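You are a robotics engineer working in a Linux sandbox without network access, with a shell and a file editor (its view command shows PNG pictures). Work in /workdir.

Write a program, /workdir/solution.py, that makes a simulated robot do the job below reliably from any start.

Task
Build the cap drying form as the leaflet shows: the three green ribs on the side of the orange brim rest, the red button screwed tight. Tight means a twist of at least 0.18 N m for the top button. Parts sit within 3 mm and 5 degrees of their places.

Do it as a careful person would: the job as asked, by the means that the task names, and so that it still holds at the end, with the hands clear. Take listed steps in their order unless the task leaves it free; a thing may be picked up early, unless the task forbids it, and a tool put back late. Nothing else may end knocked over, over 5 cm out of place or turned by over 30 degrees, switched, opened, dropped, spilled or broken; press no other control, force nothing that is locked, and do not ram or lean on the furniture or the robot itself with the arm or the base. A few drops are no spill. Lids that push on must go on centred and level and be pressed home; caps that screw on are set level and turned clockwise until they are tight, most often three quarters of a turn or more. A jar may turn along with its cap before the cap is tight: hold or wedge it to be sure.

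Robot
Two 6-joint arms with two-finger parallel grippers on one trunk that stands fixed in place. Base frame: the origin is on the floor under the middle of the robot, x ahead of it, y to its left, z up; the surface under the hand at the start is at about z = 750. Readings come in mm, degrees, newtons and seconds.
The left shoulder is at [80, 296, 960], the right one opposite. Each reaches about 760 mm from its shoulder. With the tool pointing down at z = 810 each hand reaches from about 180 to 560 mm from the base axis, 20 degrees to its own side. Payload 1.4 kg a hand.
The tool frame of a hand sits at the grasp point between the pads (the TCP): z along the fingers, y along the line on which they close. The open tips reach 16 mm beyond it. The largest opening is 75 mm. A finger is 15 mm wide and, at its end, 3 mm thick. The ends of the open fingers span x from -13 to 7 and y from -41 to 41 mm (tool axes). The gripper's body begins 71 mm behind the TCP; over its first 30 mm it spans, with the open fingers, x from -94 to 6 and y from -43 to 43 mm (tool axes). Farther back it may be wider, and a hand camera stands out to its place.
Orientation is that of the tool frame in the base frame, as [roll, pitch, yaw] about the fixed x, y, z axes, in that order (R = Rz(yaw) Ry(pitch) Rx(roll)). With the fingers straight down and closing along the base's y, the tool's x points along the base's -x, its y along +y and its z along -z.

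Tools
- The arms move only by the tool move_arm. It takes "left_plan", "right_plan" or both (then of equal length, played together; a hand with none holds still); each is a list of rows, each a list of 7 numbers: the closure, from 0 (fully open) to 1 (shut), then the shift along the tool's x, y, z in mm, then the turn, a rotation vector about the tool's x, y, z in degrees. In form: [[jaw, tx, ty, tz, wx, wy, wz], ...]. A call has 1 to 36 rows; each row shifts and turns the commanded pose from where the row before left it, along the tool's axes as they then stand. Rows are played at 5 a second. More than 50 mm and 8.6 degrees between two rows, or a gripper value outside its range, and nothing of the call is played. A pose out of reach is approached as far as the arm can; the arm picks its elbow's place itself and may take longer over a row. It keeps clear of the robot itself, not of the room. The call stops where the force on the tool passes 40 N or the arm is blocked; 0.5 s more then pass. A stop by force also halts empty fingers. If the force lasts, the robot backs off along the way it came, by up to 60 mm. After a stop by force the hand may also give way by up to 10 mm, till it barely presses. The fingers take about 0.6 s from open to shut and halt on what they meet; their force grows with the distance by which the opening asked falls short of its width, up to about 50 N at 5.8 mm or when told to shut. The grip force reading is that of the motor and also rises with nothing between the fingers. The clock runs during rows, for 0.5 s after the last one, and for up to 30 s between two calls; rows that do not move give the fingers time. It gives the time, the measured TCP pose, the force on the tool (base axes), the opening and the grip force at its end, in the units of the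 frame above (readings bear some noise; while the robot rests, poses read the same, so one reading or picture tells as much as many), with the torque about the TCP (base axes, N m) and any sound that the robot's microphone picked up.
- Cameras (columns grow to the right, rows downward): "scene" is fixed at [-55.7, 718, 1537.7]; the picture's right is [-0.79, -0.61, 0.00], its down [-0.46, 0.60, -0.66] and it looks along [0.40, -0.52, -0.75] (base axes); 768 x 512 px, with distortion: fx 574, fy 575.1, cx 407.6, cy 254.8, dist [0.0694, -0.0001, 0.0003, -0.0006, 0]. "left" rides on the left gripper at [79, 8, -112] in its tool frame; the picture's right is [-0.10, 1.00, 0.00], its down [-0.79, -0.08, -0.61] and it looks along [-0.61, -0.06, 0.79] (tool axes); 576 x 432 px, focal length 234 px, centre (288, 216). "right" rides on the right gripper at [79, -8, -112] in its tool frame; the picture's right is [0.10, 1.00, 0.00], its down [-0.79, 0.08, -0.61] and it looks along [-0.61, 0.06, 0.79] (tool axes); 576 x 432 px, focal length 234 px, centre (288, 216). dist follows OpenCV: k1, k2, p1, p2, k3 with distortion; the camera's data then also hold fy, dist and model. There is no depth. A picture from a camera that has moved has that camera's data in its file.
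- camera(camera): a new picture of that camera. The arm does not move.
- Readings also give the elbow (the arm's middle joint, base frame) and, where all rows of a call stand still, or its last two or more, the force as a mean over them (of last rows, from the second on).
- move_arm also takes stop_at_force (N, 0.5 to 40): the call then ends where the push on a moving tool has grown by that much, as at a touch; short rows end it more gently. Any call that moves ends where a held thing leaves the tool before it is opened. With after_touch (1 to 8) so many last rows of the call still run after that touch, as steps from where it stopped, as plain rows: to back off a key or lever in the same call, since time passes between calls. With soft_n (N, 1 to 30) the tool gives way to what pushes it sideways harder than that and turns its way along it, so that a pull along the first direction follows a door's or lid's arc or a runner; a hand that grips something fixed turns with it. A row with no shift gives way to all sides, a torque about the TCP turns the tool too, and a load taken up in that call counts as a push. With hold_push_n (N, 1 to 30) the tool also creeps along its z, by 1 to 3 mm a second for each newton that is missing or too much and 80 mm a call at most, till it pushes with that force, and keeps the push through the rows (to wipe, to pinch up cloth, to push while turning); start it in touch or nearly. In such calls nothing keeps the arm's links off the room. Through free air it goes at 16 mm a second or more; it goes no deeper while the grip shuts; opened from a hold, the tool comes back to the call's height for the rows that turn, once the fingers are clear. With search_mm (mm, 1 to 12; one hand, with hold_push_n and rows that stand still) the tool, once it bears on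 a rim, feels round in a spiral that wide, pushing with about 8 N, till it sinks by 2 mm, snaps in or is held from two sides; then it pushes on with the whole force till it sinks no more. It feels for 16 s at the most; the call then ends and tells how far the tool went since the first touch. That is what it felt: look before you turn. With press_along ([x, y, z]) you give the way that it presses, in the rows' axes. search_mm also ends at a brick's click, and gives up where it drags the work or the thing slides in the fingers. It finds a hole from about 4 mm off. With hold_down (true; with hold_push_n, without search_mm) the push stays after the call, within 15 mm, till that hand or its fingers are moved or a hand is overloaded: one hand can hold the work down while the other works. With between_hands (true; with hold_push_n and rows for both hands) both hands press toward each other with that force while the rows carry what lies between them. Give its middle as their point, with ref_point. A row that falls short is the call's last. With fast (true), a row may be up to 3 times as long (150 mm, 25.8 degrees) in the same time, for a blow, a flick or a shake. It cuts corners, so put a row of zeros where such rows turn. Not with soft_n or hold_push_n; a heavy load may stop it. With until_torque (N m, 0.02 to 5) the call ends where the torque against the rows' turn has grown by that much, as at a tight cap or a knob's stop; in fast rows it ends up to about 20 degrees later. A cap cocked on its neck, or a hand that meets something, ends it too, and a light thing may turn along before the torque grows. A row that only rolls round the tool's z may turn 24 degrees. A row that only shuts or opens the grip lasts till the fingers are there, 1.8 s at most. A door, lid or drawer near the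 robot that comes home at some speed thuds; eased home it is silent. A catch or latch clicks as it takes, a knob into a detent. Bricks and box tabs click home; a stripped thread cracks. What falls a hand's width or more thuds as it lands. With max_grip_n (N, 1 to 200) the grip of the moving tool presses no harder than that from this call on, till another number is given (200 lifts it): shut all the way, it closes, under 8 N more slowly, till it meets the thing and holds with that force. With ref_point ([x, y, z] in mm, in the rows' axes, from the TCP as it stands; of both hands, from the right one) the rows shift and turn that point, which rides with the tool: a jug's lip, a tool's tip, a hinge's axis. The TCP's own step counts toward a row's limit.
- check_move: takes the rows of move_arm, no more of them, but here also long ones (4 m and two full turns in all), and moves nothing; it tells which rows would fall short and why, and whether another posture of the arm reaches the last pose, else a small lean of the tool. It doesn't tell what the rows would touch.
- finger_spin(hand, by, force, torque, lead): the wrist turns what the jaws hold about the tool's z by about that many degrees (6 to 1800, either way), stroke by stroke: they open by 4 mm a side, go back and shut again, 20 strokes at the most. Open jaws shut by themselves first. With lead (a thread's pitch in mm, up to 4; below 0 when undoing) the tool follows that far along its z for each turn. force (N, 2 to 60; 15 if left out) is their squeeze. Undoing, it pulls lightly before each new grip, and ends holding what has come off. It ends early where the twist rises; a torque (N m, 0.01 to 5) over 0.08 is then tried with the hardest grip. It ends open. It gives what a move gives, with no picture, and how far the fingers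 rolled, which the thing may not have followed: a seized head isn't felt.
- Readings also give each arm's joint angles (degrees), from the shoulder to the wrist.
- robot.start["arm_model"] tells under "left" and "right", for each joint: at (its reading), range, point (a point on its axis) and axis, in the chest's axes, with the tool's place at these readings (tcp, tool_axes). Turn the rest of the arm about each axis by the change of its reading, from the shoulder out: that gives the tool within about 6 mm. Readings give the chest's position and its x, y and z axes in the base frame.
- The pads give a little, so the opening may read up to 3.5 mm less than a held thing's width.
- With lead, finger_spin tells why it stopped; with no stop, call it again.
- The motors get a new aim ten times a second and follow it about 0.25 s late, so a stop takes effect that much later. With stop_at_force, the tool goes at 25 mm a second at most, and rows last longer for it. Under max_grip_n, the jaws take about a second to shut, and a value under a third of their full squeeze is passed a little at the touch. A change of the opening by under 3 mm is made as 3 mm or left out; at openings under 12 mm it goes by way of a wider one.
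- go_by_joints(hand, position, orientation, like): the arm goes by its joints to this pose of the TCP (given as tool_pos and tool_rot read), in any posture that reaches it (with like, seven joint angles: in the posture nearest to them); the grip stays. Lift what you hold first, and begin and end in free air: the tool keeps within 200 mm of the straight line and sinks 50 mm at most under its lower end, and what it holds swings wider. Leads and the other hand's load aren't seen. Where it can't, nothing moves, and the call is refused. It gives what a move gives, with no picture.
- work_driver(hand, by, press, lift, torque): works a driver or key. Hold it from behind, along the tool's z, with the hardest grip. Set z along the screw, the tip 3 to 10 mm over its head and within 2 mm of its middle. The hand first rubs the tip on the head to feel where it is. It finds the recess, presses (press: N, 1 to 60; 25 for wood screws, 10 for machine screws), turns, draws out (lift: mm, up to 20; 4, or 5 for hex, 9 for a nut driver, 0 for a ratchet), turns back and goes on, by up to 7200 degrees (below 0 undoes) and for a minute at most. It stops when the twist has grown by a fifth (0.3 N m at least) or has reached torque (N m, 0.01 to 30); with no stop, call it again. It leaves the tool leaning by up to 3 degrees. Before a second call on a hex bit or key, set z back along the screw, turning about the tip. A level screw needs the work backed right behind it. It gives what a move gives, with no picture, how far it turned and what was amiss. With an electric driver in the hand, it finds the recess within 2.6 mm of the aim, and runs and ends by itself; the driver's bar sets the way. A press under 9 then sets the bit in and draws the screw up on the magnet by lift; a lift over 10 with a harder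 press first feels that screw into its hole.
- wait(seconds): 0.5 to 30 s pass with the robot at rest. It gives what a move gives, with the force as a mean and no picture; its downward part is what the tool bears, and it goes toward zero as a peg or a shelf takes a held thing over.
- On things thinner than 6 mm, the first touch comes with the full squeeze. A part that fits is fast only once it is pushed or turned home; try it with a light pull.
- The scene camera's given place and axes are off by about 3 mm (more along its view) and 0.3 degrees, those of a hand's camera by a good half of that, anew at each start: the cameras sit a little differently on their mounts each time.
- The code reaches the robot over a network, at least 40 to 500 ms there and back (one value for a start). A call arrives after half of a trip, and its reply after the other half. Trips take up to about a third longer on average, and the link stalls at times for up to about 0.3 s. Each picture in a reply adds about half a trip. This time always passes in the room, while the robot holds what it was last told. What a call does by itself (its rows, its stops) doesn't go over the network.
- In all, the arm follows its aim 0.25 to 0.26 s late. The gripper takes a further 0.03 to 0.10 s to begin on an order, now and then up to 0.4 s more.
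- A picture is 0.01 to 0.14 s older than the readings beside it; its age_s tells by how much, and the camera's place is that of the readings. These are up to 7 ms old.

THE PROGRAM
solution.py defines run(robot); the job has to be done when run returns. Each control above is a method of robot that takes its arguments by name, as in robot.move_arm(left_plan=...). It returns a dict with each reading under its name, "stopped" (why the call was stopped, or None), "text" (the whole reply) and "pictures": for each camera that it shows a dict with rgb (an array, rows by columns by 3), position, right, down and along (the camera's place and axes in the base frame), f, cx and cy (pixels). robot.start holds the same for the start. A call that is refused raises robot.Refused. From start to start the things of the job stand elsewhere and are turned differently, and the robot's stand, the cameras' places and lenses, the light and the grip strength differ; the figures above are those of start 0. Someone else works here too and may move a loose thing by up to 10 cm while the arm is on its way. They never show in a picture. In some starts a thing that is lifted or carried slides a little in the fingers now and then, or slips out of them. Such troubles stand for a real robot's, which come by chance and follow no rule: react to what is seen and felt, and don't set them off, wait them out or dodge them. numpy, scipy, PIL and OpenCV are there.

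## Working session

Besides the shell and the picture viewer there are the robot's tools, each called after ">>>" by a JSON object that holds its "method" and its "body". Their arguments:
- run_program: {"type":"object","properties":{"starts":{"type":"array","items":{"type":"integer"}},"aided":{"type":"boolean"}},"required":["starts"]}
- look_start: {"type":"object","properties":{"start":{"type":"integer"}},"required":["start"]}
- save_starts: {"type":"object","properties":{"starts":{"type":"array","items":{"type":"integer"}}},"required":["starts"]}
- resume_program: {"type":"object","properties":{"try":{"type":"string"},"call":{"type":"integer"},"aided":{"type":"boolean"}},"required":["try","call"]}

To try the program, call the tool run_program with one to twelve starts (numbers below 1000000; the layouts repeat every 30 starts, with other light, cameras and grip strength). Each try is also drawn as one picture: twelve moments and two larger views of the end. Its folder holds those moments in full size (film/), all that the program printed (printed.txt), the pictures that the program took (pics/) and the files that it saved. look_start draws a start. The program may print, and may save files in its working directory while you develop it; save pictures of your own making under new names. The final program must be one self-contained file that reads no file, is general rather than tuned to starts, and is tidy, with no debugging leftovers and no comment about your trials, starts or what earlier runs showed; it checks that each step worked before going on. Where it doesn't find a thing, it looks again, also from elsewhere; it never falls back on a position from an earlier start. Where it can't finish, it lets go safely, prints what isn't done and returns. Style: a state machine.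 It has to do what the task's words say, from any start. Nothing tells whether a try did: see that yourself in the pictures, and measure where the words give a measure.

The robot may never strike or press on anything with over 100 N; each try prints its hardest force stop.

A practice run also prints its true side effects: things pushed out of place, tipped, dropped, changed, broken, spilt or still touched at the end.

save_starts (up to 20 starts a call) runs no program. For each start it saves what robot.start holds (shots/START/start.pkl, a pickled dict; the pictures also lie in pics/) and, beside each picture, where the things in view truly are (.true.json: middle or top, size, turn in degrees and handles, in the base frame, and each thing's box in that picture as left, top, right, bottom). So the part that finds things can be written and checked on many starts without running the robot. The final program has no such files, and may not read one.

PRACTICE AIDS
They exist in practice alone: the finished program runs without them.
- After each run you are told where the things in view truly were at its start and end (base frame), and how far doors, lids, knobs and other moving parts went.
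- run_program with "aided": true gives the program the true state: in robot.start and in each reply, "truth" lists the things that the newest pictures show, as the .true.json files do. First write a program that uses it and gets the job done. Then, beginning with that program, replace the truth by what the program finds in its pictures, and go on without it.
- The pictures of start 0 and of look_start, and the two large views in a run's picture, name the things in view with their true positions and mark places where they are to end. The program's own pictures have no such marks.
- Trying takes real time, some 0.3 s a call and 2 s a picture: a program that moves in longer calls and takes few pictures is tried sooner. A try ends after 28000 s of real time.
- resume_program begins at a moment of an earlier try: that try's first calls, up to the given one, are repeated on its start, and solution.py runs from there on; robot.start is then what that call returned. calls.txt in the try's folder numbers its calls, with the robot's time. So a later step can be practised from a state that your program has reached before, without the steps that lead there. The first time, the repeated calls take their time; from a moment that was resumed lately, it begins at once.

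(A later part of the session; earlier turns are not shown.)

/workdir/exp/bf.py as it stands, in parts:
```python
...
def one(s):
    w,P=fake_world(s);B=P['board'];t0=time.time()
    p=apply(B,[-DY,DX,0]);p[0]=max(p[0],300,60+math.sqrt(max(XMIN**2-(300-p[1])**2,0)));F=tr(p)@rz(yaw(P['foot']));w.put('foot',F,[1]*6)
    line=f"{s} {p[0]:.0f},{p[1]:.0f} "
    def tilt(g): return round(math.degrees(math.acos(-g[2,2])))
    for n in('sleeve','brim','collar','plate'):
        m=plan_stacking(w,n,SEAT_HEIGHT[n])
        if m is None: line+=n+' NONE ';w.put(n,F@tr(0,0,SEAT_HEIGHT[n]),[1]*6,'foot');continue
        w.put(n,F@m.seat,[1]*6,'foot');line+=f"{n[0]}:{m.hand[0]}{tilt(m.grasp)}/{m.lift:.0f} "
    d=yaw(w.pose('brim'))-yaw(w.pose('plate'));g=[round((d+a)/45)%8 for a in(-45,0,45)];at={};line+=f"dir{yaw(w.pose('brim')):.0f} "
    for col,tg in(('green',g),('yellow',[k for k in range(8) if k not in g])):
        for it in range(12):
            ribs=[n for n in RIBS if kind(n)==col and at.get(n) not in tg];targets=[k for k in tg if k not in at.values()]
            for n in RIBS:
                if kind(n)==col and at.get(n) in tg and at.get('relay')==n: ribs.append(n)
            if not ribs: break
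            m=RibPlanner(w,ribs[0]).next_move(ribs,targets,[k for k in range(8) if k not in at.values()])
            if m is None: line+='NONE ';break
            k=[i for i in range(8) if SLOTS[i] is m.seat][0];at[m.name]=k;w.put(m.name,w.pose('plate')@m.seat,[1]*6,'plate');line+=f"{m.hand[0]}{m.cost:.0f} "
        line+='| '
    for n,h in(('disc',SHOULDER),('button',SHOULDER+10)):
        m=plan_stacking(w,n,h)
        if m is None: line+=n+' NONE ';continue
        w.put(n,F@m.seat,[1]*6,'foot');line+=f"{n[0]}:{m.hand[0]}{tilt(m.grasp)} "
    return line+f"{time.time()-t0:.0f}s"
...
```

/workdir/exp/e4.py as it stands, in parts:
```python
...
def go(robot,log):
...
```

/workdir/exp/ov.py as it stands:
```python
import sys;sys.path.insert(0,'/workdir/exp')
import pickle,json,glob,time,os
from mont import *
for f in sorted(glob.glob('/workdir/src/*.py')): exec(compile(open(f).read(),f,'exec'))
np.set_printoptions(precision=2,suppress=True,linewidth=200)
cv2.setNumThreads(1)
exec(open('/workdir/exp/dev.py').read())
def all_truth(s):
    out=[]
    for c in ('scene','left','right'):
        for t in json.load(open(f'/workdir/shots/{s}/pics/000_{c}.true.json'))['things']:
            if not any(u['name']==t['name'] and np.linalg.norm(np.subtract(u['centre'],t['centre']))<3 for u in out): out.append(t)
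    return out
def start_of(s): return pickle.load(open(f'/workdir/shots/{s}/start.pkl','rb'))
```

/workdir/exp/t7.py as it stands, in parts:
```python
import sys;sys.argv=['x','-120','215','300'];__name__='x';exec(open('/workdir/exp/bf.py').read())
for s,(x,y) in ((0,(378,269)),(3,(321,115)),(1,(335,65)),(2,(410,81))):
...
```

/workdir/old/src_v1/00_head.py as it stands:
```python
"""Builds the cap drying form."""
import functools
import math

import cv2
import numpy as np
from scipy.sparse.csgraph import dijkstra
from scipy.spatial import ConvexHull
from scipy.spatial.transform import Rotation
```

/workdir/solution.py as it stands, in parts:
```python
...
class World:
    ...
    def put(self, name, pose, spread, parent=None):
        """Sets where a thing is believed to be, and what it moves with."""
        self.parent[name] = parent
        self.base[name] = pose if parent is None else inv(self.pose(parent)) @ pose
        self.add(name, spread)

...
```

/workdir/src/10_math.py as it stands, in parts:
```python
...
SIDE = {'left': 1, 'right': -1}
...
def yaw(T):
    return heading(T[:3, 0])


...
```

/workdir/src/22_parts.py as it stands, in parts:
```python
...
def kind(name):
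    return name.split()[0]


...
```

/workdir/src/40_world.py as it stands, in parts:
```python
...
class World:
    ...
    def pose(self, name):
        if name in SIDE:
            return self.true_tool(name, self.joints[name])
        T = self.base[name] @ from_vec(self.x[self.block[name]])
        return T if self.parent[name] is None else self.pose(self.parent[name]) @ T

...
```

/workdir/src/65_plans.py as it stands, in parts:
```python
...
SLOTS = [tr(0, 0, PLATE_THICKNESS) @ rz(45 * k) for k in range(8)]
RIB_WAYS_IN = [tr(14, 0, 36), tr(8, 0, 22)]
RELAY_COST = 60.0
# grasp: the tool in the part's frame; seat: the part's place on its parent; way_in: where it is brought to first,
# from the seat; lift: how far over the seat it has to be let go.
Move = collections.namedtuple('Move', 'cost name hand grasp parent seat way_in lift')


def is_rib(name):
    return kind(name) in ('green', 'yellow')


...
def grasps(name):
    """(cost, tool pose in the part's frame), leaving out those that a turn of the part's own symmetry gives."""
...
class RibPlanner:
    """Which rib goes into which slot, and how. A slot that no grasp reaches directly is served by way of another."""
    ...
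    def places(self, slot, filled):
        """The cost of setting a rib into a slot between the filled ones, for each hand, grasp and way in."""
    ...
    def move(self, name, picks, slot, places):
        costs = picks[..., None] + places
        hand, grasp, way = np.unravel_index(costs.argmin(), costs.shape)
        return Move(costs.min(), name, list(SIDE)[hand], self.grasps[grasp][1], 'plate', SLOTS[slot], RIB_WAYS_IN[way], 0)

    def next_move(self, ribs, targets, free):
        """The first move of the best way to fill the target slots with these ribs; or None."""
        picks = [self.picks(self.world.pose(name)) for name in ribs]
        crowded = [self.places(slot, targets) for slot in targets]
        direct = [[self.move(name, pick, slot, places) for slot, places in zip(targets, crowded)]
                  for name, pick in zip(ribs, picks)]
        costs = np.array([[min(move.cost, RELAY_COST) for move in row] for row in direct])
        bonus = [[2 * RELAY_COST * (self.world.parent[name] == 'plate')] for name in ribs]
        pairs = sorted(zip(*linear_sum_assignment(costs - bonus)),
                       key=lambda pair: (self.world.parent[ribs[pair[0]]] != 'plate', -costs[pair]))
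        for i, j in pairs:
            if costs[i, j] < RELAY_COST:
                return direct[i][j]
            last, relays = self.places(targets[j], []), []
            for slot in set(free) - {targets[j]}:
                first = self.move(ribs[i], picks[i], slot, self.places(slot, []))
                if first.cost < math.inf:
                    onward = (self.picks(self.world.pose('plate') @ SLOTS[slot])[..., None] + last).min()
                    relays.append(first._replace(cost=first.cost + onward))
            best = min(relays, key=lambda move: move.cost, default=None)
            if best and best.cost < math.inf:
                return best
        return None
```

```bash
cd /workdir; export OMP_NUM_THREADS=1 OPENBLAS_NUM_THREADS=1; python3 - <<'E'
p='/workdir/src/65_plans.py';s=open(p).read()
s=s.replace("""lift: how far over the seat it has to be let go.
Move = collections.namedtuple('Move', 'cost name hand grasp parent seat way_in lift')""","""lift: how far over the seat it has to be let go; slot, onward: a rib's slot, and its next one.
Move = collections.namedtuple('Move', 'cost name hand grasp parent seat way_in lift slot onward', defaults=(0, None, None))""")
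a=s.index("        return Move(costs.min(), name")
s=s[:a]+'''        return Move(costs.min(), name, list(SIDE)[hand], self.grasps[grasp][1], 'plate', SLOTS[slot], RIB_WAYS_IN[way],
                    slot=slot)

    def relay(self, name, picks, target, free):
        """The first of two moves that bring a rib into the target slot by way of a free one."""
        last, moves = self.places(target, []), []
        for slot in set(free) - {target}:
            first = self.move(name, picks, slot, self.places(slot, []))
            if first.cost < math.inf:
                onward = (self.picks(self.world.pose('plate') @ SLOTS[slot])[..., None] + last).min()
                moves.append(first._replace(cost=first.cost + onward, onward=target))
        return cheapest(moves)

    def next_move(self, ribs, targets, free):
        """The first move of the best way to fill the target slots with these ribs, the hardest first; or None."""
        picks = [self.picks(self.world.pose(name)) for name in ribs]
        crowded = [self.places(slot, targets) for slot in targets]
        direct = [[self.move(name, pick, slot, places) for slot, places in zip(targets, crowded)]
                  for name, pick in zip(ribs, picks)]
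        costs = np.array([[min(move.cost, RELAY_COST) for move in row] for row in direct])
        for i, j in sorted(zip(*linear_sum_assignment(costs)), key=lambda pair: -costs[pair]):
            move = direct[i][j] if costs[i, j] < RELAY_COST else self.relay(ribs[i], picks[i], targets[j], free)
            if move:
                return move
        return None

'''
s=s.replace('''def is_rib(name):''','''def cheapest(moves):
    return min((move for move in moves if move and move.cost < math.inf), key=lambda move: move.cost, default=None)


def is_rib(name):''')
open(p,'w').write(s)
p='/workdir/exp/bf.py';s=open(p).read()
a=s.index("        for it in range(12):");b=s.index("        line+='| '")
s=s[:a]+'''        m=None
        for it in range(12):
            ribs=[n for n in RIBS if kind(n)==col and at.get(n) not in tg];targets=[k for k in tg if k not in at.values()]
            if m and m.onward is not None: ribs,targets=[m.name],[m.onward]
            if not ribs: break
            m=RibPlanner(w,ribs[0]).next_move(ribs,targets,[k for k in range(8) if k not in at.values()])
            if m is None: line+='NONE'+str([round(yaw(w.pose('plate')@SLOTS[k])) for k in targets]);break
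            at[m.name]=m.slot;w.put(m.name,w.pose('plate')@m.seat,[1]*6,'plate');line+=m.hand[0]+('>' if m.onward is not None else f"{m.cost:.0f} ")
'''+s[b:]
open(p,'w').write(s)
E
time python3 exp/bf.py -125 235 320
```

```text
0 378,269 s:l54/74 b:l48/45 c:l54/23 p:l48/0 dir15 l7 l7 l7 | l>l8 l>l9 l8 l8 l7 | d:l28 b:l48 6s
1 335,65 s:r48/81 b:l42/59 c:r36/44 p:l48/0 dir106 r>l7 r>l8 l10 | r>l8 r>l9 r9 r8 r8 | d:r48 b:r48 8s
2 410,81 sleeve NONE b:l48/45 c:r54/23 p:l48/0 dir91 r>l8 r>l8 l11 | r>l10 r>l10 r9 r9 r8 | d:r54 b:r48 5s
3 321,115 s:r54/74 b:l42/59 c:l54/23 p:l48/0 dir119 r>l7 r>l8 l8 | l9 l10 l8 r8 r8 | d:r48 b:r48 8s
4 335,115 s:r48/81 b:l48/45 collar NONE p:l48/0 dir47 l10 l9 l8 | r>l8 l11 r9 r8 r8 | d:r48 b:r54 5s
5 380,289 s:l20/109 b:l42/59 c:l54/23 p:l48/0 dir-154 l>l9 l>l8 l7 | l10 l8 l8 l8 l8 | d:l48 b:l48 5s
6 300,65 s:l54/74 b:l42/59 collar NONE p:l48/0 dir180 r>l8 r8 r8 | r13 r12 r11 r10 r8 | d:r48 b:r48 6s
7 335,65 s:l54/74 b:l48/45 c:r20/58 p:l48/0 dir70 r>l7 l10 l10 | r15 r10 r8 r8 r8 | d:r48 b:r48 6s
8 369,216 s:l54/74 b:l42/59 c:l54/23 p:l48/0 dir174 l>l8 l>l9 r8 | l9 r9 l8 l8 l8 | d:l48 b:l48 5s
9 385,65 s:r48/81 b:l48/45 collar NONE p:l48/0 dir81 r>l8 r>l7 l10 | r>l10 r>l10 r9 r8 r8 | d:r48 b:r48 6s
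10 369,215 s:l54/74 b:l48/45 c:l48/30 p:l48/0 dir-123 l>l9 l8 l8 | l9 l8 l8 l8 NONE[147]| d:l42 button NONE 5s
11 349,162 sleeve NONE b:l20/73 c:l54/23 p:l48/0 dir55 l9 l8 l8 | r>l9 r9 r9 l9 r8 | d:r48 b:r48 4s
12 379,269 s:l54/74 b:l20/73 c:l48/30 p:l48/0 dir1 l7 l7 l7 | r>l8 r>l9 l9 l8 l7 | d:l42 b:l48 6s
13 378,263 s:l54/74 b:l48/45 c:l54/23 p:l48/0 dir2 l8 l7 l7 | r>l8 r>l9 r9 l8 l8 | d:l48 b:l42 6s
14 321,115 s:l54/74 b:l20/73 c:r42/44 p:l48/0 dir-179 r>l8 r9 r8 | r>l9 l11 l9 l9 r8 | d:r48 b:r48 6s
15 369,215 s:l54/74 b:l48/45 c:l54/23 p:l48/0 dir38 l8 l7 l7 | r>l8 r>l8 l8 r8 l8 | d:l48 b:l48 5s
16 335,65 s:l54/74 b:l48/45 c:r48/30 p:l48/0 dir-12 r10 r>l8 l9 | r>l8 r15 r8 r8 r8 | d:r48 b:r48 7s
17 369,215 s:l28/102 b:l48/45 c:l48/30 p:l48/0 dir7 l8 l7 l7 | r>l8 r>l9 l8 r8 l8 | d:l54 b:l48 5s
18 378,266 s:l54/74 b:l48/45 c:l48/30 p:l48/0 dir112 l>l7 l7 l7 | l>l9 l8 l8 l8 l7 | d:l48 b:l54 6s
19 329,126 sleeve NONE b:l20/73 c:l54/23 p:l48/0 dir167 r>l8 l>l9 r8 | l11 r10 l9 l9 r8 | d:r48 b:r42 6s
20 350,75 s:r54/74 b:l48/45 c:r36/44 p:l48/0 dir12 r>l8 l10 l9 | r>l8 r>l8 r9 r8 r8 | d:r48 b:r48 7s
21 335,65 s:r48/81 b:l48/45 c:r48/30 p:l48/0 dir60 r>l7 l10 l10 | r>l8 r>l9 r9 r8 r8 | d:r48 b:r48 7s
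22 321,115 s:r54/74 b:r48/45 c:l54/23 p:l48/0 dir70 r>l7 l8 l7 | r>l8 l9 l8 r8 r8 | d:r48 b:r48 7s
23 379,277 s:l54/74 b:l48/45 c:l36/44 p:l48/0 dir10 l7 l7 l7 | l>l8 l>l9 l8 l7 l7 | d:l42 b:l42 6s
24 335,65 sleeve NONE b:l48/45 c:r48/30 p:l48/0 dir17 r>l8 l10 l9 | r>l8 r15 r9 r8 r8 | d:r48 b:r48 6s
25 344,123 s:r54/74 b:l48/45 c:l54/23 p:l48/0 dir99 r>l7 r>l8 l8 | r>l8 l10 r9 r8 r8 | d:r48 b:r42 7s
26 370,221 s:l54/74 b:l48/45 c:l28/51 p:l48/0 dir-17 l7 l7 l7 | r>l8 l11 r9 l8 l8 | d:l48 b:l42 6s
27 321,115 s:r54/74 b:r48/45 c:l54/23 p:l48/0 dir102 r>l7 r>l8 l7 | r9 l8 r8 l9 r8 | d:r48 b:r48 7s
28 321,115 s:l48/81 b:r48/45 c:l54/23 p:l48/0 dir22 l8 l8 l7 | r>l8 r>l8 r8 l8 r8 | d:l48 b:l54 7s
29 321,115 s:l54/74 brim NONE c:r54/23 p:l48/0 dir-100 r8 l8 l7 | l>l8 l12 r10 l9 l9 | d:r48 b:r48 6s
real	1m33.009s
user	3m1.960s
sys	0m0.130s
```

```bash
cd /workdir; ls; wc -l src/*; cat src/00_head.py src/10_math.py src/20_shapes.py src/22_parts.py
```

```text
exp
kin0.py
old
pics
runs
shots
solution.py
src
start0
v
   13 src/00_head.py
  160 src/10_math.py
  123 src/20_shapes.py
  106 src/22_parts.py
   24 src/25_robot_body.py
  138 src/30_picture.py
  281 src/40_world.py
  118 src/50_room.py
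  127 src/55_eyes.py
  163 src/60_arms.py
  166 src/65_plans.py
 1419 total
"""Builds the cap drying form."""
import collections
import functools
import itertools
import math

import cv2
import numpy as np
from scipy.optimize import linear_sum_assignment
from scipy.sparse.csgraph import dijkstra
from scipy.spatial import ConvexHull
from scipy.spatial.transform import Rotation

# ---------------------------------------------------------------- frames and kinematics

SIDE = {'left': 1, 'right': -1}
OTHER = {'left': 'right', 'right': 'left'}
JOINT_LO = np.array([-148., -88, 24, -88, 2, -118])
JOINT_HI = np.array([173., 118, 175, 88, 178, 118])
FLIP = np.diag([-1., 1, -1, 1])
FOREARM, FOREARM_BEND = np.hypot(245, 60), np.degrees(np.arctan2(60, 245))


def turn(i, j, deg):
    c, s = math.cos(math.radians(deg)), math.sin(math.radians(deg))
    T = np.eye(4)
    T[i, i], T[i, j], T[j, i], T[j, j] = c, -s, s, c
    return T


def rx(deg):
    return turn(1, 2, deg)


def ry(deg):
    return turn(2, 0, deg)


def rz(deg):
    return turn(0, 1, deg)


def tr(*p):
    T = np.eye(4)
    T[:3, 3] = p[0] if len(p) == 1 else p
    return T


def inv(T):
    out = np.eye(4)
    out[:3, :3] = T[:3, :3].T
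    out[:3, 3] = -T[:3, :3].T @ T[:3, 3]
    return out


def apply(T, points):
    return np.asarray(points, float) @ T[:3, :3].T + T[:3, 3]


def to_vec(T):
    """A pose as shift (mm) and rotation vector (degrees)."""
    return np.r_[T[:3, 3], Rotation.from_matrix(T[:3, :3]).as_rotvec(degrees=True)]


def from_vec(v):
    T = tr(v[:3])
    T[:3, :3] = cv2.Rodrigues(np.radians(np.asarray(v[3:], float)))[0]
    return T


def blend(A, B, share):
    T = A @ from_vec(np.r_[0, 0, 0, to_vec(inv(A) @ B)[3:] * share])
    T[:3, 3] = A[:3, 3] + share * (B[:3, 3] - A[:3, 3])
    return T


def wrap(deg, period=360):
    return (deg + period / 2) % period - period / 2


def heading(v):
    return math.degrees(math.atan2(v[1], v[0]))


def yaw(T):
    return heading(T[:3, 0])


def lean(T):
    return math.degrees(math.acos(min(1.0, T[2, 2])))


def unit(deg):
    return np.array([math.cos(math.radians(deg)), math.sin(math.radians(deg)), 0])


def tool(position, azimuth, tilt):
    """Tool pose with level jaws; the fingers point down, tilted forward towards the azimuth."""
    return tr(position) @ rz(azimuth) @ ry(-tilt) @ FLIP


def arm_base(hand):
    return np.array([60., 300 * SIDE[hand], 960])


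def bearing(hand, point):
    return heading(np.asarray(point)[:2] - arm_base(hand)[:2])


def chain(hand, q):
    """Frames of the six joints (each turns about its JOINT_AXES axis) and of the tool."""
    s = SIDE[hand]
    frames = [tr(arm_base(hand)) @ rz(-s * q[0])]
    for link in (tr(20, 0, 0) @ ry(q[1]), tr(0, 0, 264) @ ry(q[2] - 90), tr(245, 0, 60) @ ry(q[3] - 90),
                 tr(0, 0, -74) @ rx(s * (q[4] - 90)), rz(s * q[5]), tr(-44, 0, -166.3) @ FLIP):
        frames.append(frames[-1] @ link)
    return frames


def joint_axes(hand, frames):
    s = SIDE[hand]
    return np.array([sign * F[:3, k] for F, k, sign in zip(frames, (2, 1, 1, 1, 0, 2), (-s, 1, 1, 1, s, s))])


def jacobian(hand, frames):
    """The tool's shift (mm) and turn (degrees), in base axes, for a degree of each joint."""
    axes = joint_axes(hand, frames)
    return np.c_[np.cross(np.radians(axes), [frames[6][:3, 3] - F[:3, 3] for F in frames[:6]]), axes].T


def fk(hand, q):
    return chain(hand, q)[-1]


def ik(hand, T):
    """Joint angles (elbow up) for a tool pose, or None if the pose lies beyond the arm's length."""
    s = SIDE[hand]
    wrist = T[:3, 3] - 166.3 * T[:3, 2] - 44 * T[:3, 0] - arm_base(hand)
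    azimuth = heading(wrist)
    M = rz(-azimuth) @ T @ FLIP
    pitch = math.atan2(M[0, 2], M[2, 2])
    r = math.hypot(wrist[0], wrist[1]) - 20 + 74 * math.sin(pitch)
    z = wrist[2] + 74 * math.cos(pitch)
    c = (r * r + z * z - 264 ** 2 - FOREARM ** 2) / (2 * 264 * FOREARM)
    if abs(c) > 1:
        return None
    bend = math.acos(c)
    shoulder = math.degrees(math.atan2(r, z) - math.atan2(FOREARM * math.sin(bend), 264 + FOREARM * c))
    elbow = math.degrees(bend) + FOREARM_BEND
    swing = math.degrees(math.asin(np.clip(-M[1, 2], -1, 1)))
    return np.array([-s * azimuth, shoulder, elbow, math.degrees(pitch) - shoulder - elbow + 180,
                     90 + s * swing, s * math.degrees(math.atan2(M[1, 0], M[1, 1]))])


def joint_margin(q):
    return -99.0 if q is None else float(min((q - JOINT_LO).min(), (JOINT_HI - q).min()))


def read_pose(reply, hand):
    T = tr(reply[hand + '_tool_pos'])
    T[:3, :3] = Rotation.from_euler('xyz', reply[hand + '_tool_rot'], degrees=True).as_matrix()
    return T


def read_joints(reply, hand):
    """The joint readings, made finer with the help of the tool's pose."""
    q = np.array(reply[hand + '_joint angles'])[[0, 1, 3, 4, 5, 6]]
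    frames, T = chain(hand, q), read_pose(reply, hand)
    weight = 1 / np.array([0.07, 0.07, 0.07, 0.04, 0.04, 0.04])
    J = jacobian(hand, frames) * weight[:, None]
    miss = np.r_[T[:3, 3] - frames[6][:3, 3], to_vec(T @ inv(frames[6]))[3:]] * weight
    return q + np.linalg.solve(J.T @ J + np.eye(6) / 0.035 ** 2, J.T @ miss)

# ---------------------------------------------------------------- shapes

def circle(r, n=40):
    a = np.arange(n) * 2 * np.pi / n
    return r * np.c_[np.cos(a), np.sin(a)]


def rectangle(x0, x1, y0, y1):
    return np.array([[x0, y0], [x1, y0], [x1, y1], [x0, y1]], float)


def square(side):
    return rectangle(-side / 2, side / 2, -side / 2, side / 2)


def at_height(outline, z):
    return np.c_[outline, np.full(len(outline), float(z))]


def slab(outline, z0, z1):
    return np.vstack([at_height(outline, z0), at_height(outline, z1)])


def box(x0, x1, y0, y1, z0, z1):
    return slab(rectangle(x0, x1, y0, y1), z0, z1)


def rod(r, z0, z1, n=16):
    return slab(circle(r, n), z0, z1)


def normalised(v):
    return v / np.maximum(np.linalg.norm(v, axis=-1, keepdims=True), 1e-9)


class Solid:
    """A convex body, kept as its planes."""

    def __init__(self, corners):
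        hull = ConvexHull(corners)
        self.corners, self.facets = hull.points[hull.vertices], hull.points[hull.simplices]
        self.planes = np.unique(np.round(hull.equations, 5), axis=0)
        self.centre = (self.corners.min(0) + self.corners.max(0)) / 2
        self.radius = np.linalg.norm(self.corners - self.centre, axis=1).max()

    def hides(self, eye, points, grow):
        """Which points are hidden from the eye by this body, grown by so many millimetres."""
        ray = points - eye
        t = np.clip(ray @ (self.centre - eye) / (ray * ray).sum(1), 0, 1)
        out = np.linalg.norm(eye + t[:, None] * ray - self.centre, axis=1) < self.radius + max(grow, 0)
        if out.any():
            start = self.planes[:, :3] @ eye + self.planes[:, 3] - grow
            rate = ray[out] @ self.planes[:, :3].T
            rate[np.abs(rate) < 1e-9] = 1e-9
            t = -start / rate
            out[out] = np.where(rate < 0, t, 0).max(1).clip(0) < np.where(rate > 0, t, 1).min(1).clip(None, 1)
        return out

    def cloud(self, step):
        """Points all over the surface, about a step apart."""
        points = [self.corners]
        for a, b, c in self.facets:
            n = int(max(map(np.linalg.norm, (b - a, c - a, c - b))) * 2 / step) + 1
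            i, j = np.triu_indices(n + 1)
            points.append(a + np.outer(i, b - a) / n + np.outer(j - i, c - a) / n)
        points = np.vstack(points)
        return points[np.union1d(np.unique(points // step, axis=0, return_index=True)[1], range(len(self.corners)))]

    def distance(self, points):
        """A lower bound of the points' distances from the body; negative inside it."""
        return (points @ self.planes[:, :3].T + self.planes[:, 3]).max(1)


class Shape:
    """What a thing looks like (points on its edges) and what room it takes (convex solids)."""

    def __init__(self):
        self.solids, self.rows = [], np.zeros((0, 16))

    def solid(self, corners):
        self.solids.append(Solid(corners))
        return self

    def loft(self, rings, paint, place=np.eye(4), hole=False, use=None, sides=True, creases=True, step=2.5):
        """Adds the edges of the surface through anticlockwise rings, listed from the bottom up."""
        rings = np.array([apply(place, ring) for ring in rings])
        ahead = np.roll(rings, -1, axis=1)
        walls = normalised(np.cross(ahead[:-1] - rings[:-1], rings[1:] - rings[:-1])) * (-1 if hole else 1)
        cap = np.tile(place[:3, 2], (1, rings.shape[1], 1))
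        faces = np.concatenate([-cap, walls, cap])
        edges = [(rings[k], ahead[k], faces[k], faces[k + 1]) for k in (range(len(rings)) if use is None else use)]
        if sides:
            edges += [(rings[k], rings[k + 1], np.roll(walls[k], 1, axis=0), walls[k]) for k in range(len(walls))]
        rows = []
        for a, b, first, second in (edge for group in edges for edge in zip(*group)):
            length = np.linalg.norm(b - a)
            n = int(length / step + 0.61) or 1
            sharp = creases and first @ second < 0.8
            for t in (np.arange(n) + 0.5) / n:
                rows.append(np.r_[a + t * (b - a), (b - a) / length, first, second, sharp, hole,
                                  PAINTS.index(paint), length / n])
        return self.extend(rows)

    def prism(self, outline, z0, z1, paint, **options):
        return self.loft([at_height(outline, z0), at_height(outline, z1)], paint, **options)

    def lathe(self, profile, paint, n=40, **options):
        return self.loft([at_height(circle(r, n), z) for r, z in profile], paint, **options)

    def include(self, other, place):
        """Adds all of another shape."""
        for solid in other.solids:
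            self.solid(apply(place, solid.corners))
        turned = (vectors @ place[:3, :3].T for vectors in (other.along, other.first, other.second))
        return self.extend(np.hstack([apply(place, other.points), *turned, other.rows[:, 12:]]))

    def extend(self, rows):
        rows = self.rows = np.vstack([self.rows, rows])
        self.points, self.along, self.first, self.second = (rows[:, k:k + 3] for k in (0, 3, 6, 9))
        self.sharp, self.hole = rows[:, 12] > 0, rows[:, 13] > 0
        self.paint, self.length = rows[:, 14].astype(int), rows[:, 15]
        return self


# ---------------------------------------------------------------- the kit

# Lowest tone, highest tone and softness of each paint, relative to the table's colour; and how far (pixels)
# its outline seems to lie outside the true one.
PAINT_TABLE = {
    'wood': ([-0.8, 0.07, -0.52], [0.25, 0.25, -0.22], [0.25, 0.05, 0.06], -0.18),
    'slate': ([-1.3, -0.17, -0.09], [-0.42, -0.04, 0.06], [0.1, 0.04, 0.05], -0.18),
    'metal': ([-9, -9, -9], [9, 9, 9], [1, 1, 1], -0.18),
    'black': ([-3, -0.12, -0.2], [-0.9, 0.1, 0.05], [0.15, 0.08, 0.1], -0.18),
    'orange': ([-1.3, 0.4, -1.5], [0.2, 0.85, -0.5], [0.3, 0.07, 0.1], -0.18),
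    'blue': ([-1.5, -0.7, 0.2], [0.1, -0.15, 0.7], [0.3, 0.08, 0.06], -0.18),
    'white': ([0.18, -0.07, -0.17], [1.5, 0.04, -0.03], [0.07, 0.04, 0.04], 0.0),
    'green': ([-1.7, -0.8, -0.8], [0.0, -0.22, -0.25], [0.3, 0.06, 0.08], -0.18),
    'yellow': ([-1.5, 0.0, -1.9], [0.2, 0.24, -0.72], [0.3, 0.06, 0.1], 0.0),
    'red': ([-1.5, 0.7, -0.35], [0.1, 1.5, 0.1], [0.3, 0.12, 0.08], -0.18)}
PAINTS = list(PAINT_TABLE)
PAINT_RANGE = np.array([entry[:3] for entry in PAINT_TABLE.values()])
PAINT_BIAS = np.array([entry[3] for entry in PAINT_TABLE.values()])

TABLE_Z, BOARD_Z = 750.0, 758.0
SHOULDER, STUD_TOP = 209.2, 227.2
PLATE_THICKNESS, TAB_LENGTH, TAB_MIDDLE = 12.0, 11.5, 66.0
UPRIGHT = rx(90)

# Height of each stacked part's underside over the table.
SEAT_HEIGHT = {'sleeve': 16.0, 'brim': 66.0, 'collar': 88.0, 'plate': 104.0, 'disc': SHOULDER}
RIBS = ['green 1', 'green 2', 'green 3', 'yellow 1', 'yellow 2', 'yellow 3', 'yellow 4', 'yellow 5']
HOLDERS = [tr((-50 if k < 4 else 50) - 52.5, 45 * (k % 4) - 142.5, 21) for k in range(8)]


def eased(side, corner):
    a, b = side / 2, side / 2 - corner
    return np.array([[a, -b], [a, b], [b, a], [-b, a], [-a, b], [-a, -b], [-b, -a], [b, -a]])


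def foot_shape():
    shape = Shape().lathe([(75, 1.8), (75, 12.7), (72, 16)], 'slate', n=96, creases=False, step=5)
    shape.prism(eased(12, 0.2), 16, SHOULDER, 'metal', use=[1], creases=False)
    shape.lathe([(3.8, SHOULDER), (3.8, STUD_TOP - 2), (2.8, STUD_TOP)], 'metal', n=24, use=[2], creases=False)
    shape.solid(rod(73, 0, 15.5, 24)).solid(box(-5.7, 5.7, -5.7, 5.7, 16, SHOULDER))
    return shape.solid(rod(3.5, SHOULDER, STUD_TOP - 0.5, 8))


def ring_shape(radius, height, bore, paint):
    shape = Shape().lathe([(radius, 0), (radius, height)], paint, creases=False).solid(rod(radius, 0, height))
    return shape.lathe([(bore, 0), (bore, height)], paint, n=20, hole=True, sides=False, creases=False)


def button_shape():
    return Shape().lathe([(13.8, 0), (13.8, 14.3), (9.1, 17.5)], 'red', creases=False).solid(rod(13.3, 0, 15.5))


def plate_shape():
    shape = Shape().lathe([(89, 0), (89, PLATE_THICKNESS)], 'white', n=120, step=5, creases=False)
    for k in range(8):
        shape.prism(rectangle(50.2, 81.8, -3.12, 3.12), 0, PLATE_THICKNESS, 'white', place=rz(45 * k), hole=True,
                    sides=False, use=[1])
    shape.prism(square(12.3), 0, 36, 'white', hole=True, sides=False, use=[1])
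    shape.prism(eased(29.2, 0.8), PLATE_THICKNESS, 36, 'white', use=[1], creases=False)
    return shape.solid(rod(89, 0, PLATE_THICKNESS, 32)).solid(box(-14.3, 14.3, -14.3, 14.3, PLATE_THICKNESS, 36))


def brim_shape():
    blade = np.array([[14, -13.7], [125.1, -55.9], [138.4, -55.9], [138.4, 55.9], [125.1, 55.9], [14, 13.7]])
    across = np.linspace(1, -1, 13)
    lip, on_edge = np.vstack([[[-55.9, 0], [55.9, 0]], np.c_[55.9 * across, 32.3 - 16.4 * across ** 2]]), rz(90) @ UPRIGHT
    shape = Shape().prism(eased(29.4, 0.8), 0, 21.6, 'orange', creases=False)
    shape.prism(square(12.3), 0, 21.6, 'orange', hole=True, sides=False, use=[1])
    shape.prism(blade, 0, 3.7, 'orange', creases=False, step=4)
    shape.prism(lip, 132.7, 138.4, 'orange', place=on_edge, creases=False, step=4)
    shape.solid(box(-14.7, 14.7, -14.7, 14.7, 0, 21.6)).solid(slab(blade, 0, 3.7))
    return shape.solid(apply(on_edge, slab(lip, 132.7, 138.4)))


def rib_shape(paint, fullness):
    rays = circle(1, 60)[:16].clip(0)
    arc = rays / (rays ** fullness).sum(1)[:, None] ** (1 / fullness) * [69.6, 92.5] + [17.4, 0]
    profile = np.vstack([arc, [[17.4, 65.9], [39.9, 0]]])
    tab = rectangle(TAB_MIDDLE - 15, TAB_MIDDLE + 15, -TAB_LENGTH, 0)
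    shape = Shape().prism(profile, -2.95, 2.95, paint, place=UPRIGHT, creases=False)
    shape.prism(tab, -2.8, 2.8, paint, place=UPRIGHT, creases=False)
    return shape.solid(apply(UPRIGHT, slab(profile, -2.95, 2.95))).solid(apply(UPRIGHT, slab(tab + [0, 0.5], -2.7, 2.7)))


def board_shape():
    outline = rectangle(-99.7, 99.7, -162.3, 162.3)
    shape = Shape().prism(outline, 0, 8, 'wood', creases=False, step=8).solid(slab(outline, 0, 8))
    for holder in HOLDERS:
        shape.solid(apply(holder, box(TAB_MIDDLE - 29, TAB_MIDDLE + 27, -8, 8, -13, 0)))
    return shape


SHAPES = {'foot': foot_shape(), 'sleeve': ring_shape(13.9, 49.5, 9.6, 'black'), 'brim': brim_shape(),
          'collar': ring_shape(16, 15.5, 9.4, 'blue'), 'plate': plate_shape(), 'green': rib_shape('green', 2.98),
          'yellow': rib_shape('yellow', 2.19), 'disc': ring_shape(25.9, 9.6, 4.7, 'white'), 'button': button_shape(),
          'board': board_shape()}


def kind(name):
    return name.split()[0]


def shape_of(name):
    return SHAPES[kind(name)]
```

```bash
cd /workdir; cat src/25_robot_body.py src/30_picture.py
```

```text
def finger_solids(side):
    tip = [[7, 0, 16], [-5, 0, 16], [7, 3, 16], [-5, 3, 16], [-44, 0, -35], [-44, 0, -68], [8, 0, -68],
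           [-44, 15, -35], [-44, 22, -68], [8, 24, -68], [8, 24, -58]]
    heel = [[x, y, z] for x, z in ((-44, -35), (-44, -68), (-96, -56), (-96, -68)) for y in (0, 15 if z > -40 else 21)]
    return [Solid(np.array(corners) * [1., side, 1]) for corners in (tip, heel)]


FINGERS = {side: finger_solids(side) for side in (1, -1)}
PALM = [Solid(box(-96, 8, -46, 46, -90, -61)), Solid(rod(31, -200, -90, 12) + [-44, 0, 0]),
        Solid(box(-96, -70, -18, 18, -120, -90))]
CAMERA = [Solid(apply(tr(88, 0, -124) @ ry(-37.6), box(-15, 15, -15, 15, -15, 15))),
          Solid(box(-16, 85, -6, 6, -132, -118))]
LINKS = [(1, Solid(box(-32, 32, -36, 36, -30, 290))),
         (2, Solid(np.vstack([box(-40, 50, -40, 40, -30, 90), box(200, 280, -32, 32, 25, 95)]))),
         (3, Solid(box(-35, 85, -32, 32, -105, 25)))]
SHELF = Solid(box(-200, 135, -400, 400, 0, 875))


def hand_solids(hand, width):
    """(place in the tool's frame, solid) of the fingers, the palm and the camera."""
    return ([(tr(0, side * width / 2, 0), solid) for side in FINGERS for solid in FINGERS[side]]
            + [(np.eye(4), solid) for solid in PALM] + [(tr(0, 8 * SIDE[hand], 0), solid) for solid in CAMERA])

# ---------------------------------------------------------------- pictures

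def tone(rgb):
    """Log brightness, redness and blueness of colours that are given relative to the table's."""
    r, g, b = np.moveaxis(np.log(np.maximum(rgb, 0) + 0.045), -1, 0)
    return np.stack([(r + g + b) / 3, r - g, b - g], -1)


def likeness(tones, low, high, soft):
    """How well tones lie in a paint's range: 1 inside, falling off outside."""
    off = np.maximum(np.maximum(low - tones, tones - high), 0) / soft
    return np.exp(-0.5 * (off * off).sum(-1))


def doubled(normal):
    return np.c_[normal[:, 0] ** 2 - normal[:, 1] ** 2, 2 * normal[:, 0] * normal[:, 1]]


def grid(reach, step):
    steps = np.arange(-(reach // step), reach // step + 1) * step
    return np.stack(np.meshgrid(steps, steps), -1).reshape(-1, 2)


class Picture:
    def __init__(self, name, data):
        self.name = name
        self.raw = np.asarray(data['rgb'], np.float32)
        self.size = np.array(self.raw.shape[1::-1])
        self.focal = np.array([data['f'], data.get('fy', data['f'])], float)
        self.centre = np.array([data['cx'], data['cy']], float) - 0.5
        self.dist = np.asarray(data.get('dist', np.zeros(5)), float)
        u, _, v = np.linalg.svd(np.array([data['right'], data['down'], data['along']], float).T)
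        self.given = tr(data['position'])
        self.given[:3, :3] = u @ v

    def balance(self, table_colour):
        self.rgb = cv2.GaussianBlur(self.raw, (0, 0), 0.5) / np.float32(table_colour)
        self.tones, self.masks = tone(cv2.GaussianBlur(self.rgb, (0, 0), 0.7)), {}
        dy, dx = np.gradient(self.tones, axis=(0, 1))
        xx, yy, xy = (cv2.GaussianBlur((a * b).sum(-1), (0, 0), 1.0) for a, b in ((dx, dx), (dy, dy), (dx, dy)))
        self.grain = np.dstack([xx - yy, 2 * xy]) / (xx + yy + 0.02 ** 2)[..., None]

    def project(self, X):
        """Pixels of points in the camera's frame."""
        p = X[..., :2] / np.maximum(X[..., 2:], 1.0)
        if self.dist.any():
            k1, k2, p1, p2, k3 = self.dist
            x, y = p[..., 0], p[..., 1]
            r = np.minimum(x * x + y * y, 2.0)
            gain = 1 + r * (k1 + r * (k2 + r * k3))
            p = np.stack([x * gain + 2 * p1 * x * y + p2 * (r + 2 * x * x),
                          y * gain + p1 * (r + 2 * y * y) + 2 * p2 * x * y], -1)
        return p * self.focal + self.centre

    def ray(self, pixel):
        p = (np.asarray(pixel, float) - self.centre) / self.focal
        if self.dist.any():
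            p = cv2.undistortPoints(p.reshape(1, 1, 2), np.eye(3), self.dist).ravel()
        return np.r_[p, 1.0]

    def inside(self, pixels, margin=4):
        return ((pixels >= margin) & (pixels < self.size - margin)).all(-1)

    def sample(self, image, pixels):
        flat = np.float32(pixels).reshape(len(pixels), -1, 2)
        out = cv2.remap(image, flat, None, cv2.INTER_LINEAR, borderMode=cv2.BORDER_REPLICATE)
        return out.reshape(pixels.shape[:-1] + image.shape[2:])

    def mask(self, paint):
        if paint not in self.masks:
            self.masks[paint] = np.float32(likeness(self.tones, *np.float32(PAINT_RANGE[paint])))
        return self.masks[paint]

    def blobs(self, paints, joining):
        """(centre, area) of the patches that have one of these paints, with narrow gaps between them closed."""
        mask = cv2.morphologyEx(np.uint8(np.max([self.mask(paint) for paint in paints], 0) > 0.4), cv2.MORPH_OPEN,
                                np.ones((3, 3), np.uint8))
        mask = cv2.morphologyEx(mask, cv2.MORPH_CLOSE, np.ones((joining, joining), np.uint8))
        _, _, stats, centres = cv2.connectedComponentsWithStats(mask)
        return list(zip(centres[1:], stats[1:, cv2.CC_STAT_AREA]))

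    def cues(self, paint, blur):
        """Per pixel: the edges' direction (as a doubled angle) and the slope of the paint's mask."""
        if (paint, blur) not in self.masks:
            slopes = np.gradient(cv2.GaussianBlur(self.mask(paint), (0, 0), blur))[::-1]
            grain = self.grain if blur < 2 else 1.3 * cv2.GaussianBlur(self.grain, (0, 0), blur / 2)
            self.masks[paint, blur] = np.dstack([grain, *((2.5 * blur + 1) * slope for slope in slopes)])
        return self.masks[paint, blur]

    def rate_shifts(self, edges, warp, shifts, blur):
        """How well the edge points fit the picture when displaced by the warp and each of the shifts."""
        pick, total = np.arange(len(edges.index))[::len(edges.index) // 100 + 1], 0
        for paint in np.unique(edges.paint[pick]):
            some = pick[edges.paint[pick] == paint]
            cues = self.sample(self.cues(paint, blur), (edges.pixel + warp)[some, None] + shifts)
            direction = np.einsum('ijk,ik->ij', cues[..., :2], doubled(edges.normal[some])).clip(0) ** 2
            colour = np.einsum('ijk,ik->ij', cues[..., 2:], -edges.normal[some] * edges.bounding[some, None])
            total = total + (direction + 0.6 * colour.clip(-0.3, 0.8)).sum(0)
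        return total / len(pick)

    def best_shifts(self, edges, reach, warps, count):
        """The displacements of the edge points, each a shift plus one of the warps, that fit the picture best."""
        shifts = grid(reach, 2.0)
        nearness = 1 - 0.2 * (shifts ** 2).sum(1) / reach ** 2
        scores, found = np.array([self.rate_shifts(edges, warp, shifts, 1.2) * nearness for warp in warps]), []
        top = scores.max()
        while len(found) < count and scores.max() >= 0.8 * top > 0:
            w, k = np.unravel_index(scores.argmax(), scores.shape)
            found.append(warps[w] + shifts[k])
            scores[:, np.linalg.norm(shifts - shifts[k], axis=1) < 5] = -1
        return found

    def measure(self, edges, shift, spread):
        """For each model edge point: the offset along its normal of the likeliest edge, and how good that is."""
        count = int(min(2.5 * spread, 8) * 2) + 5
        offsets = np.arange(-count, count + 1) / 2
        across = (edges.pixel + shift)[:, None] + edges.normal[:, None] * offsets[:, None]
        lengthwise = (edges.normal[:, ::-1] * [1, -1])[:, None, None] * np.array([-1., 0, 1])[:, None]
        colours = self.sample(self.rgb, across[:, :, None] + lengthwise).mean(2)
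        change = colours[:, 2:] - colours[:, :-2]
        grey = change.mean(-1)
        size = np.sqrt(grey ** 2 + 3 * ((change - grey[..., None]) ** 2).mean(-1))
        before, here, after = size[:, 2:-4], size[:, 3:-3], size[:, 4:-2]
        direction = np.einsum('ijk,ik->ij', self.sample(self.grain, across[:, 4:-4]), doubled(edges.normal))
        low, high, soft = np.moveaxis(PAINT_RANGE[edges.paint][:, :, None], 1, 0)
        own, beyond = (likeness(tone(side), low, high, soft) for side in (colours[:, :-8], colours[:, 8:]))
        coloured = (edges.bounding & (edges.paint != PAINTS.index('metal')))[:, None]
        quality = (np.clip(1.4 * direction - 0.2, 0, 1) * ((here >= before) & (here > after))
                   * np.where(coloured, (0.4 + 0.6 * own) * (1 - 0.5 * beyond), 0.7))
        offsets = offsets[4:-4]
        strength = np.sqrt(here / (here.max(1, keepdims=True) + 1e-6))
        best = (quality * strength * np.exp(-0.5 * (offsets / spread) ** 2)).argmax(1)
        rows = np.arange(len(best))
        a, b, c = before[rows, best], here[rows, best], after[rows, best]
        fine = np.clip(0.25 * (a - c) / np.minimum(a - 2 * b + c, -1e-6), -0.3, 0.3)
        offset = offsets[best] + fine + (edges.normal * shift).sum(1) - PAINT_BIAS[edges.paint] * edges.bounding
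        return offset, quality[rows, best] * (strength[rows, best] > 0.3)
```

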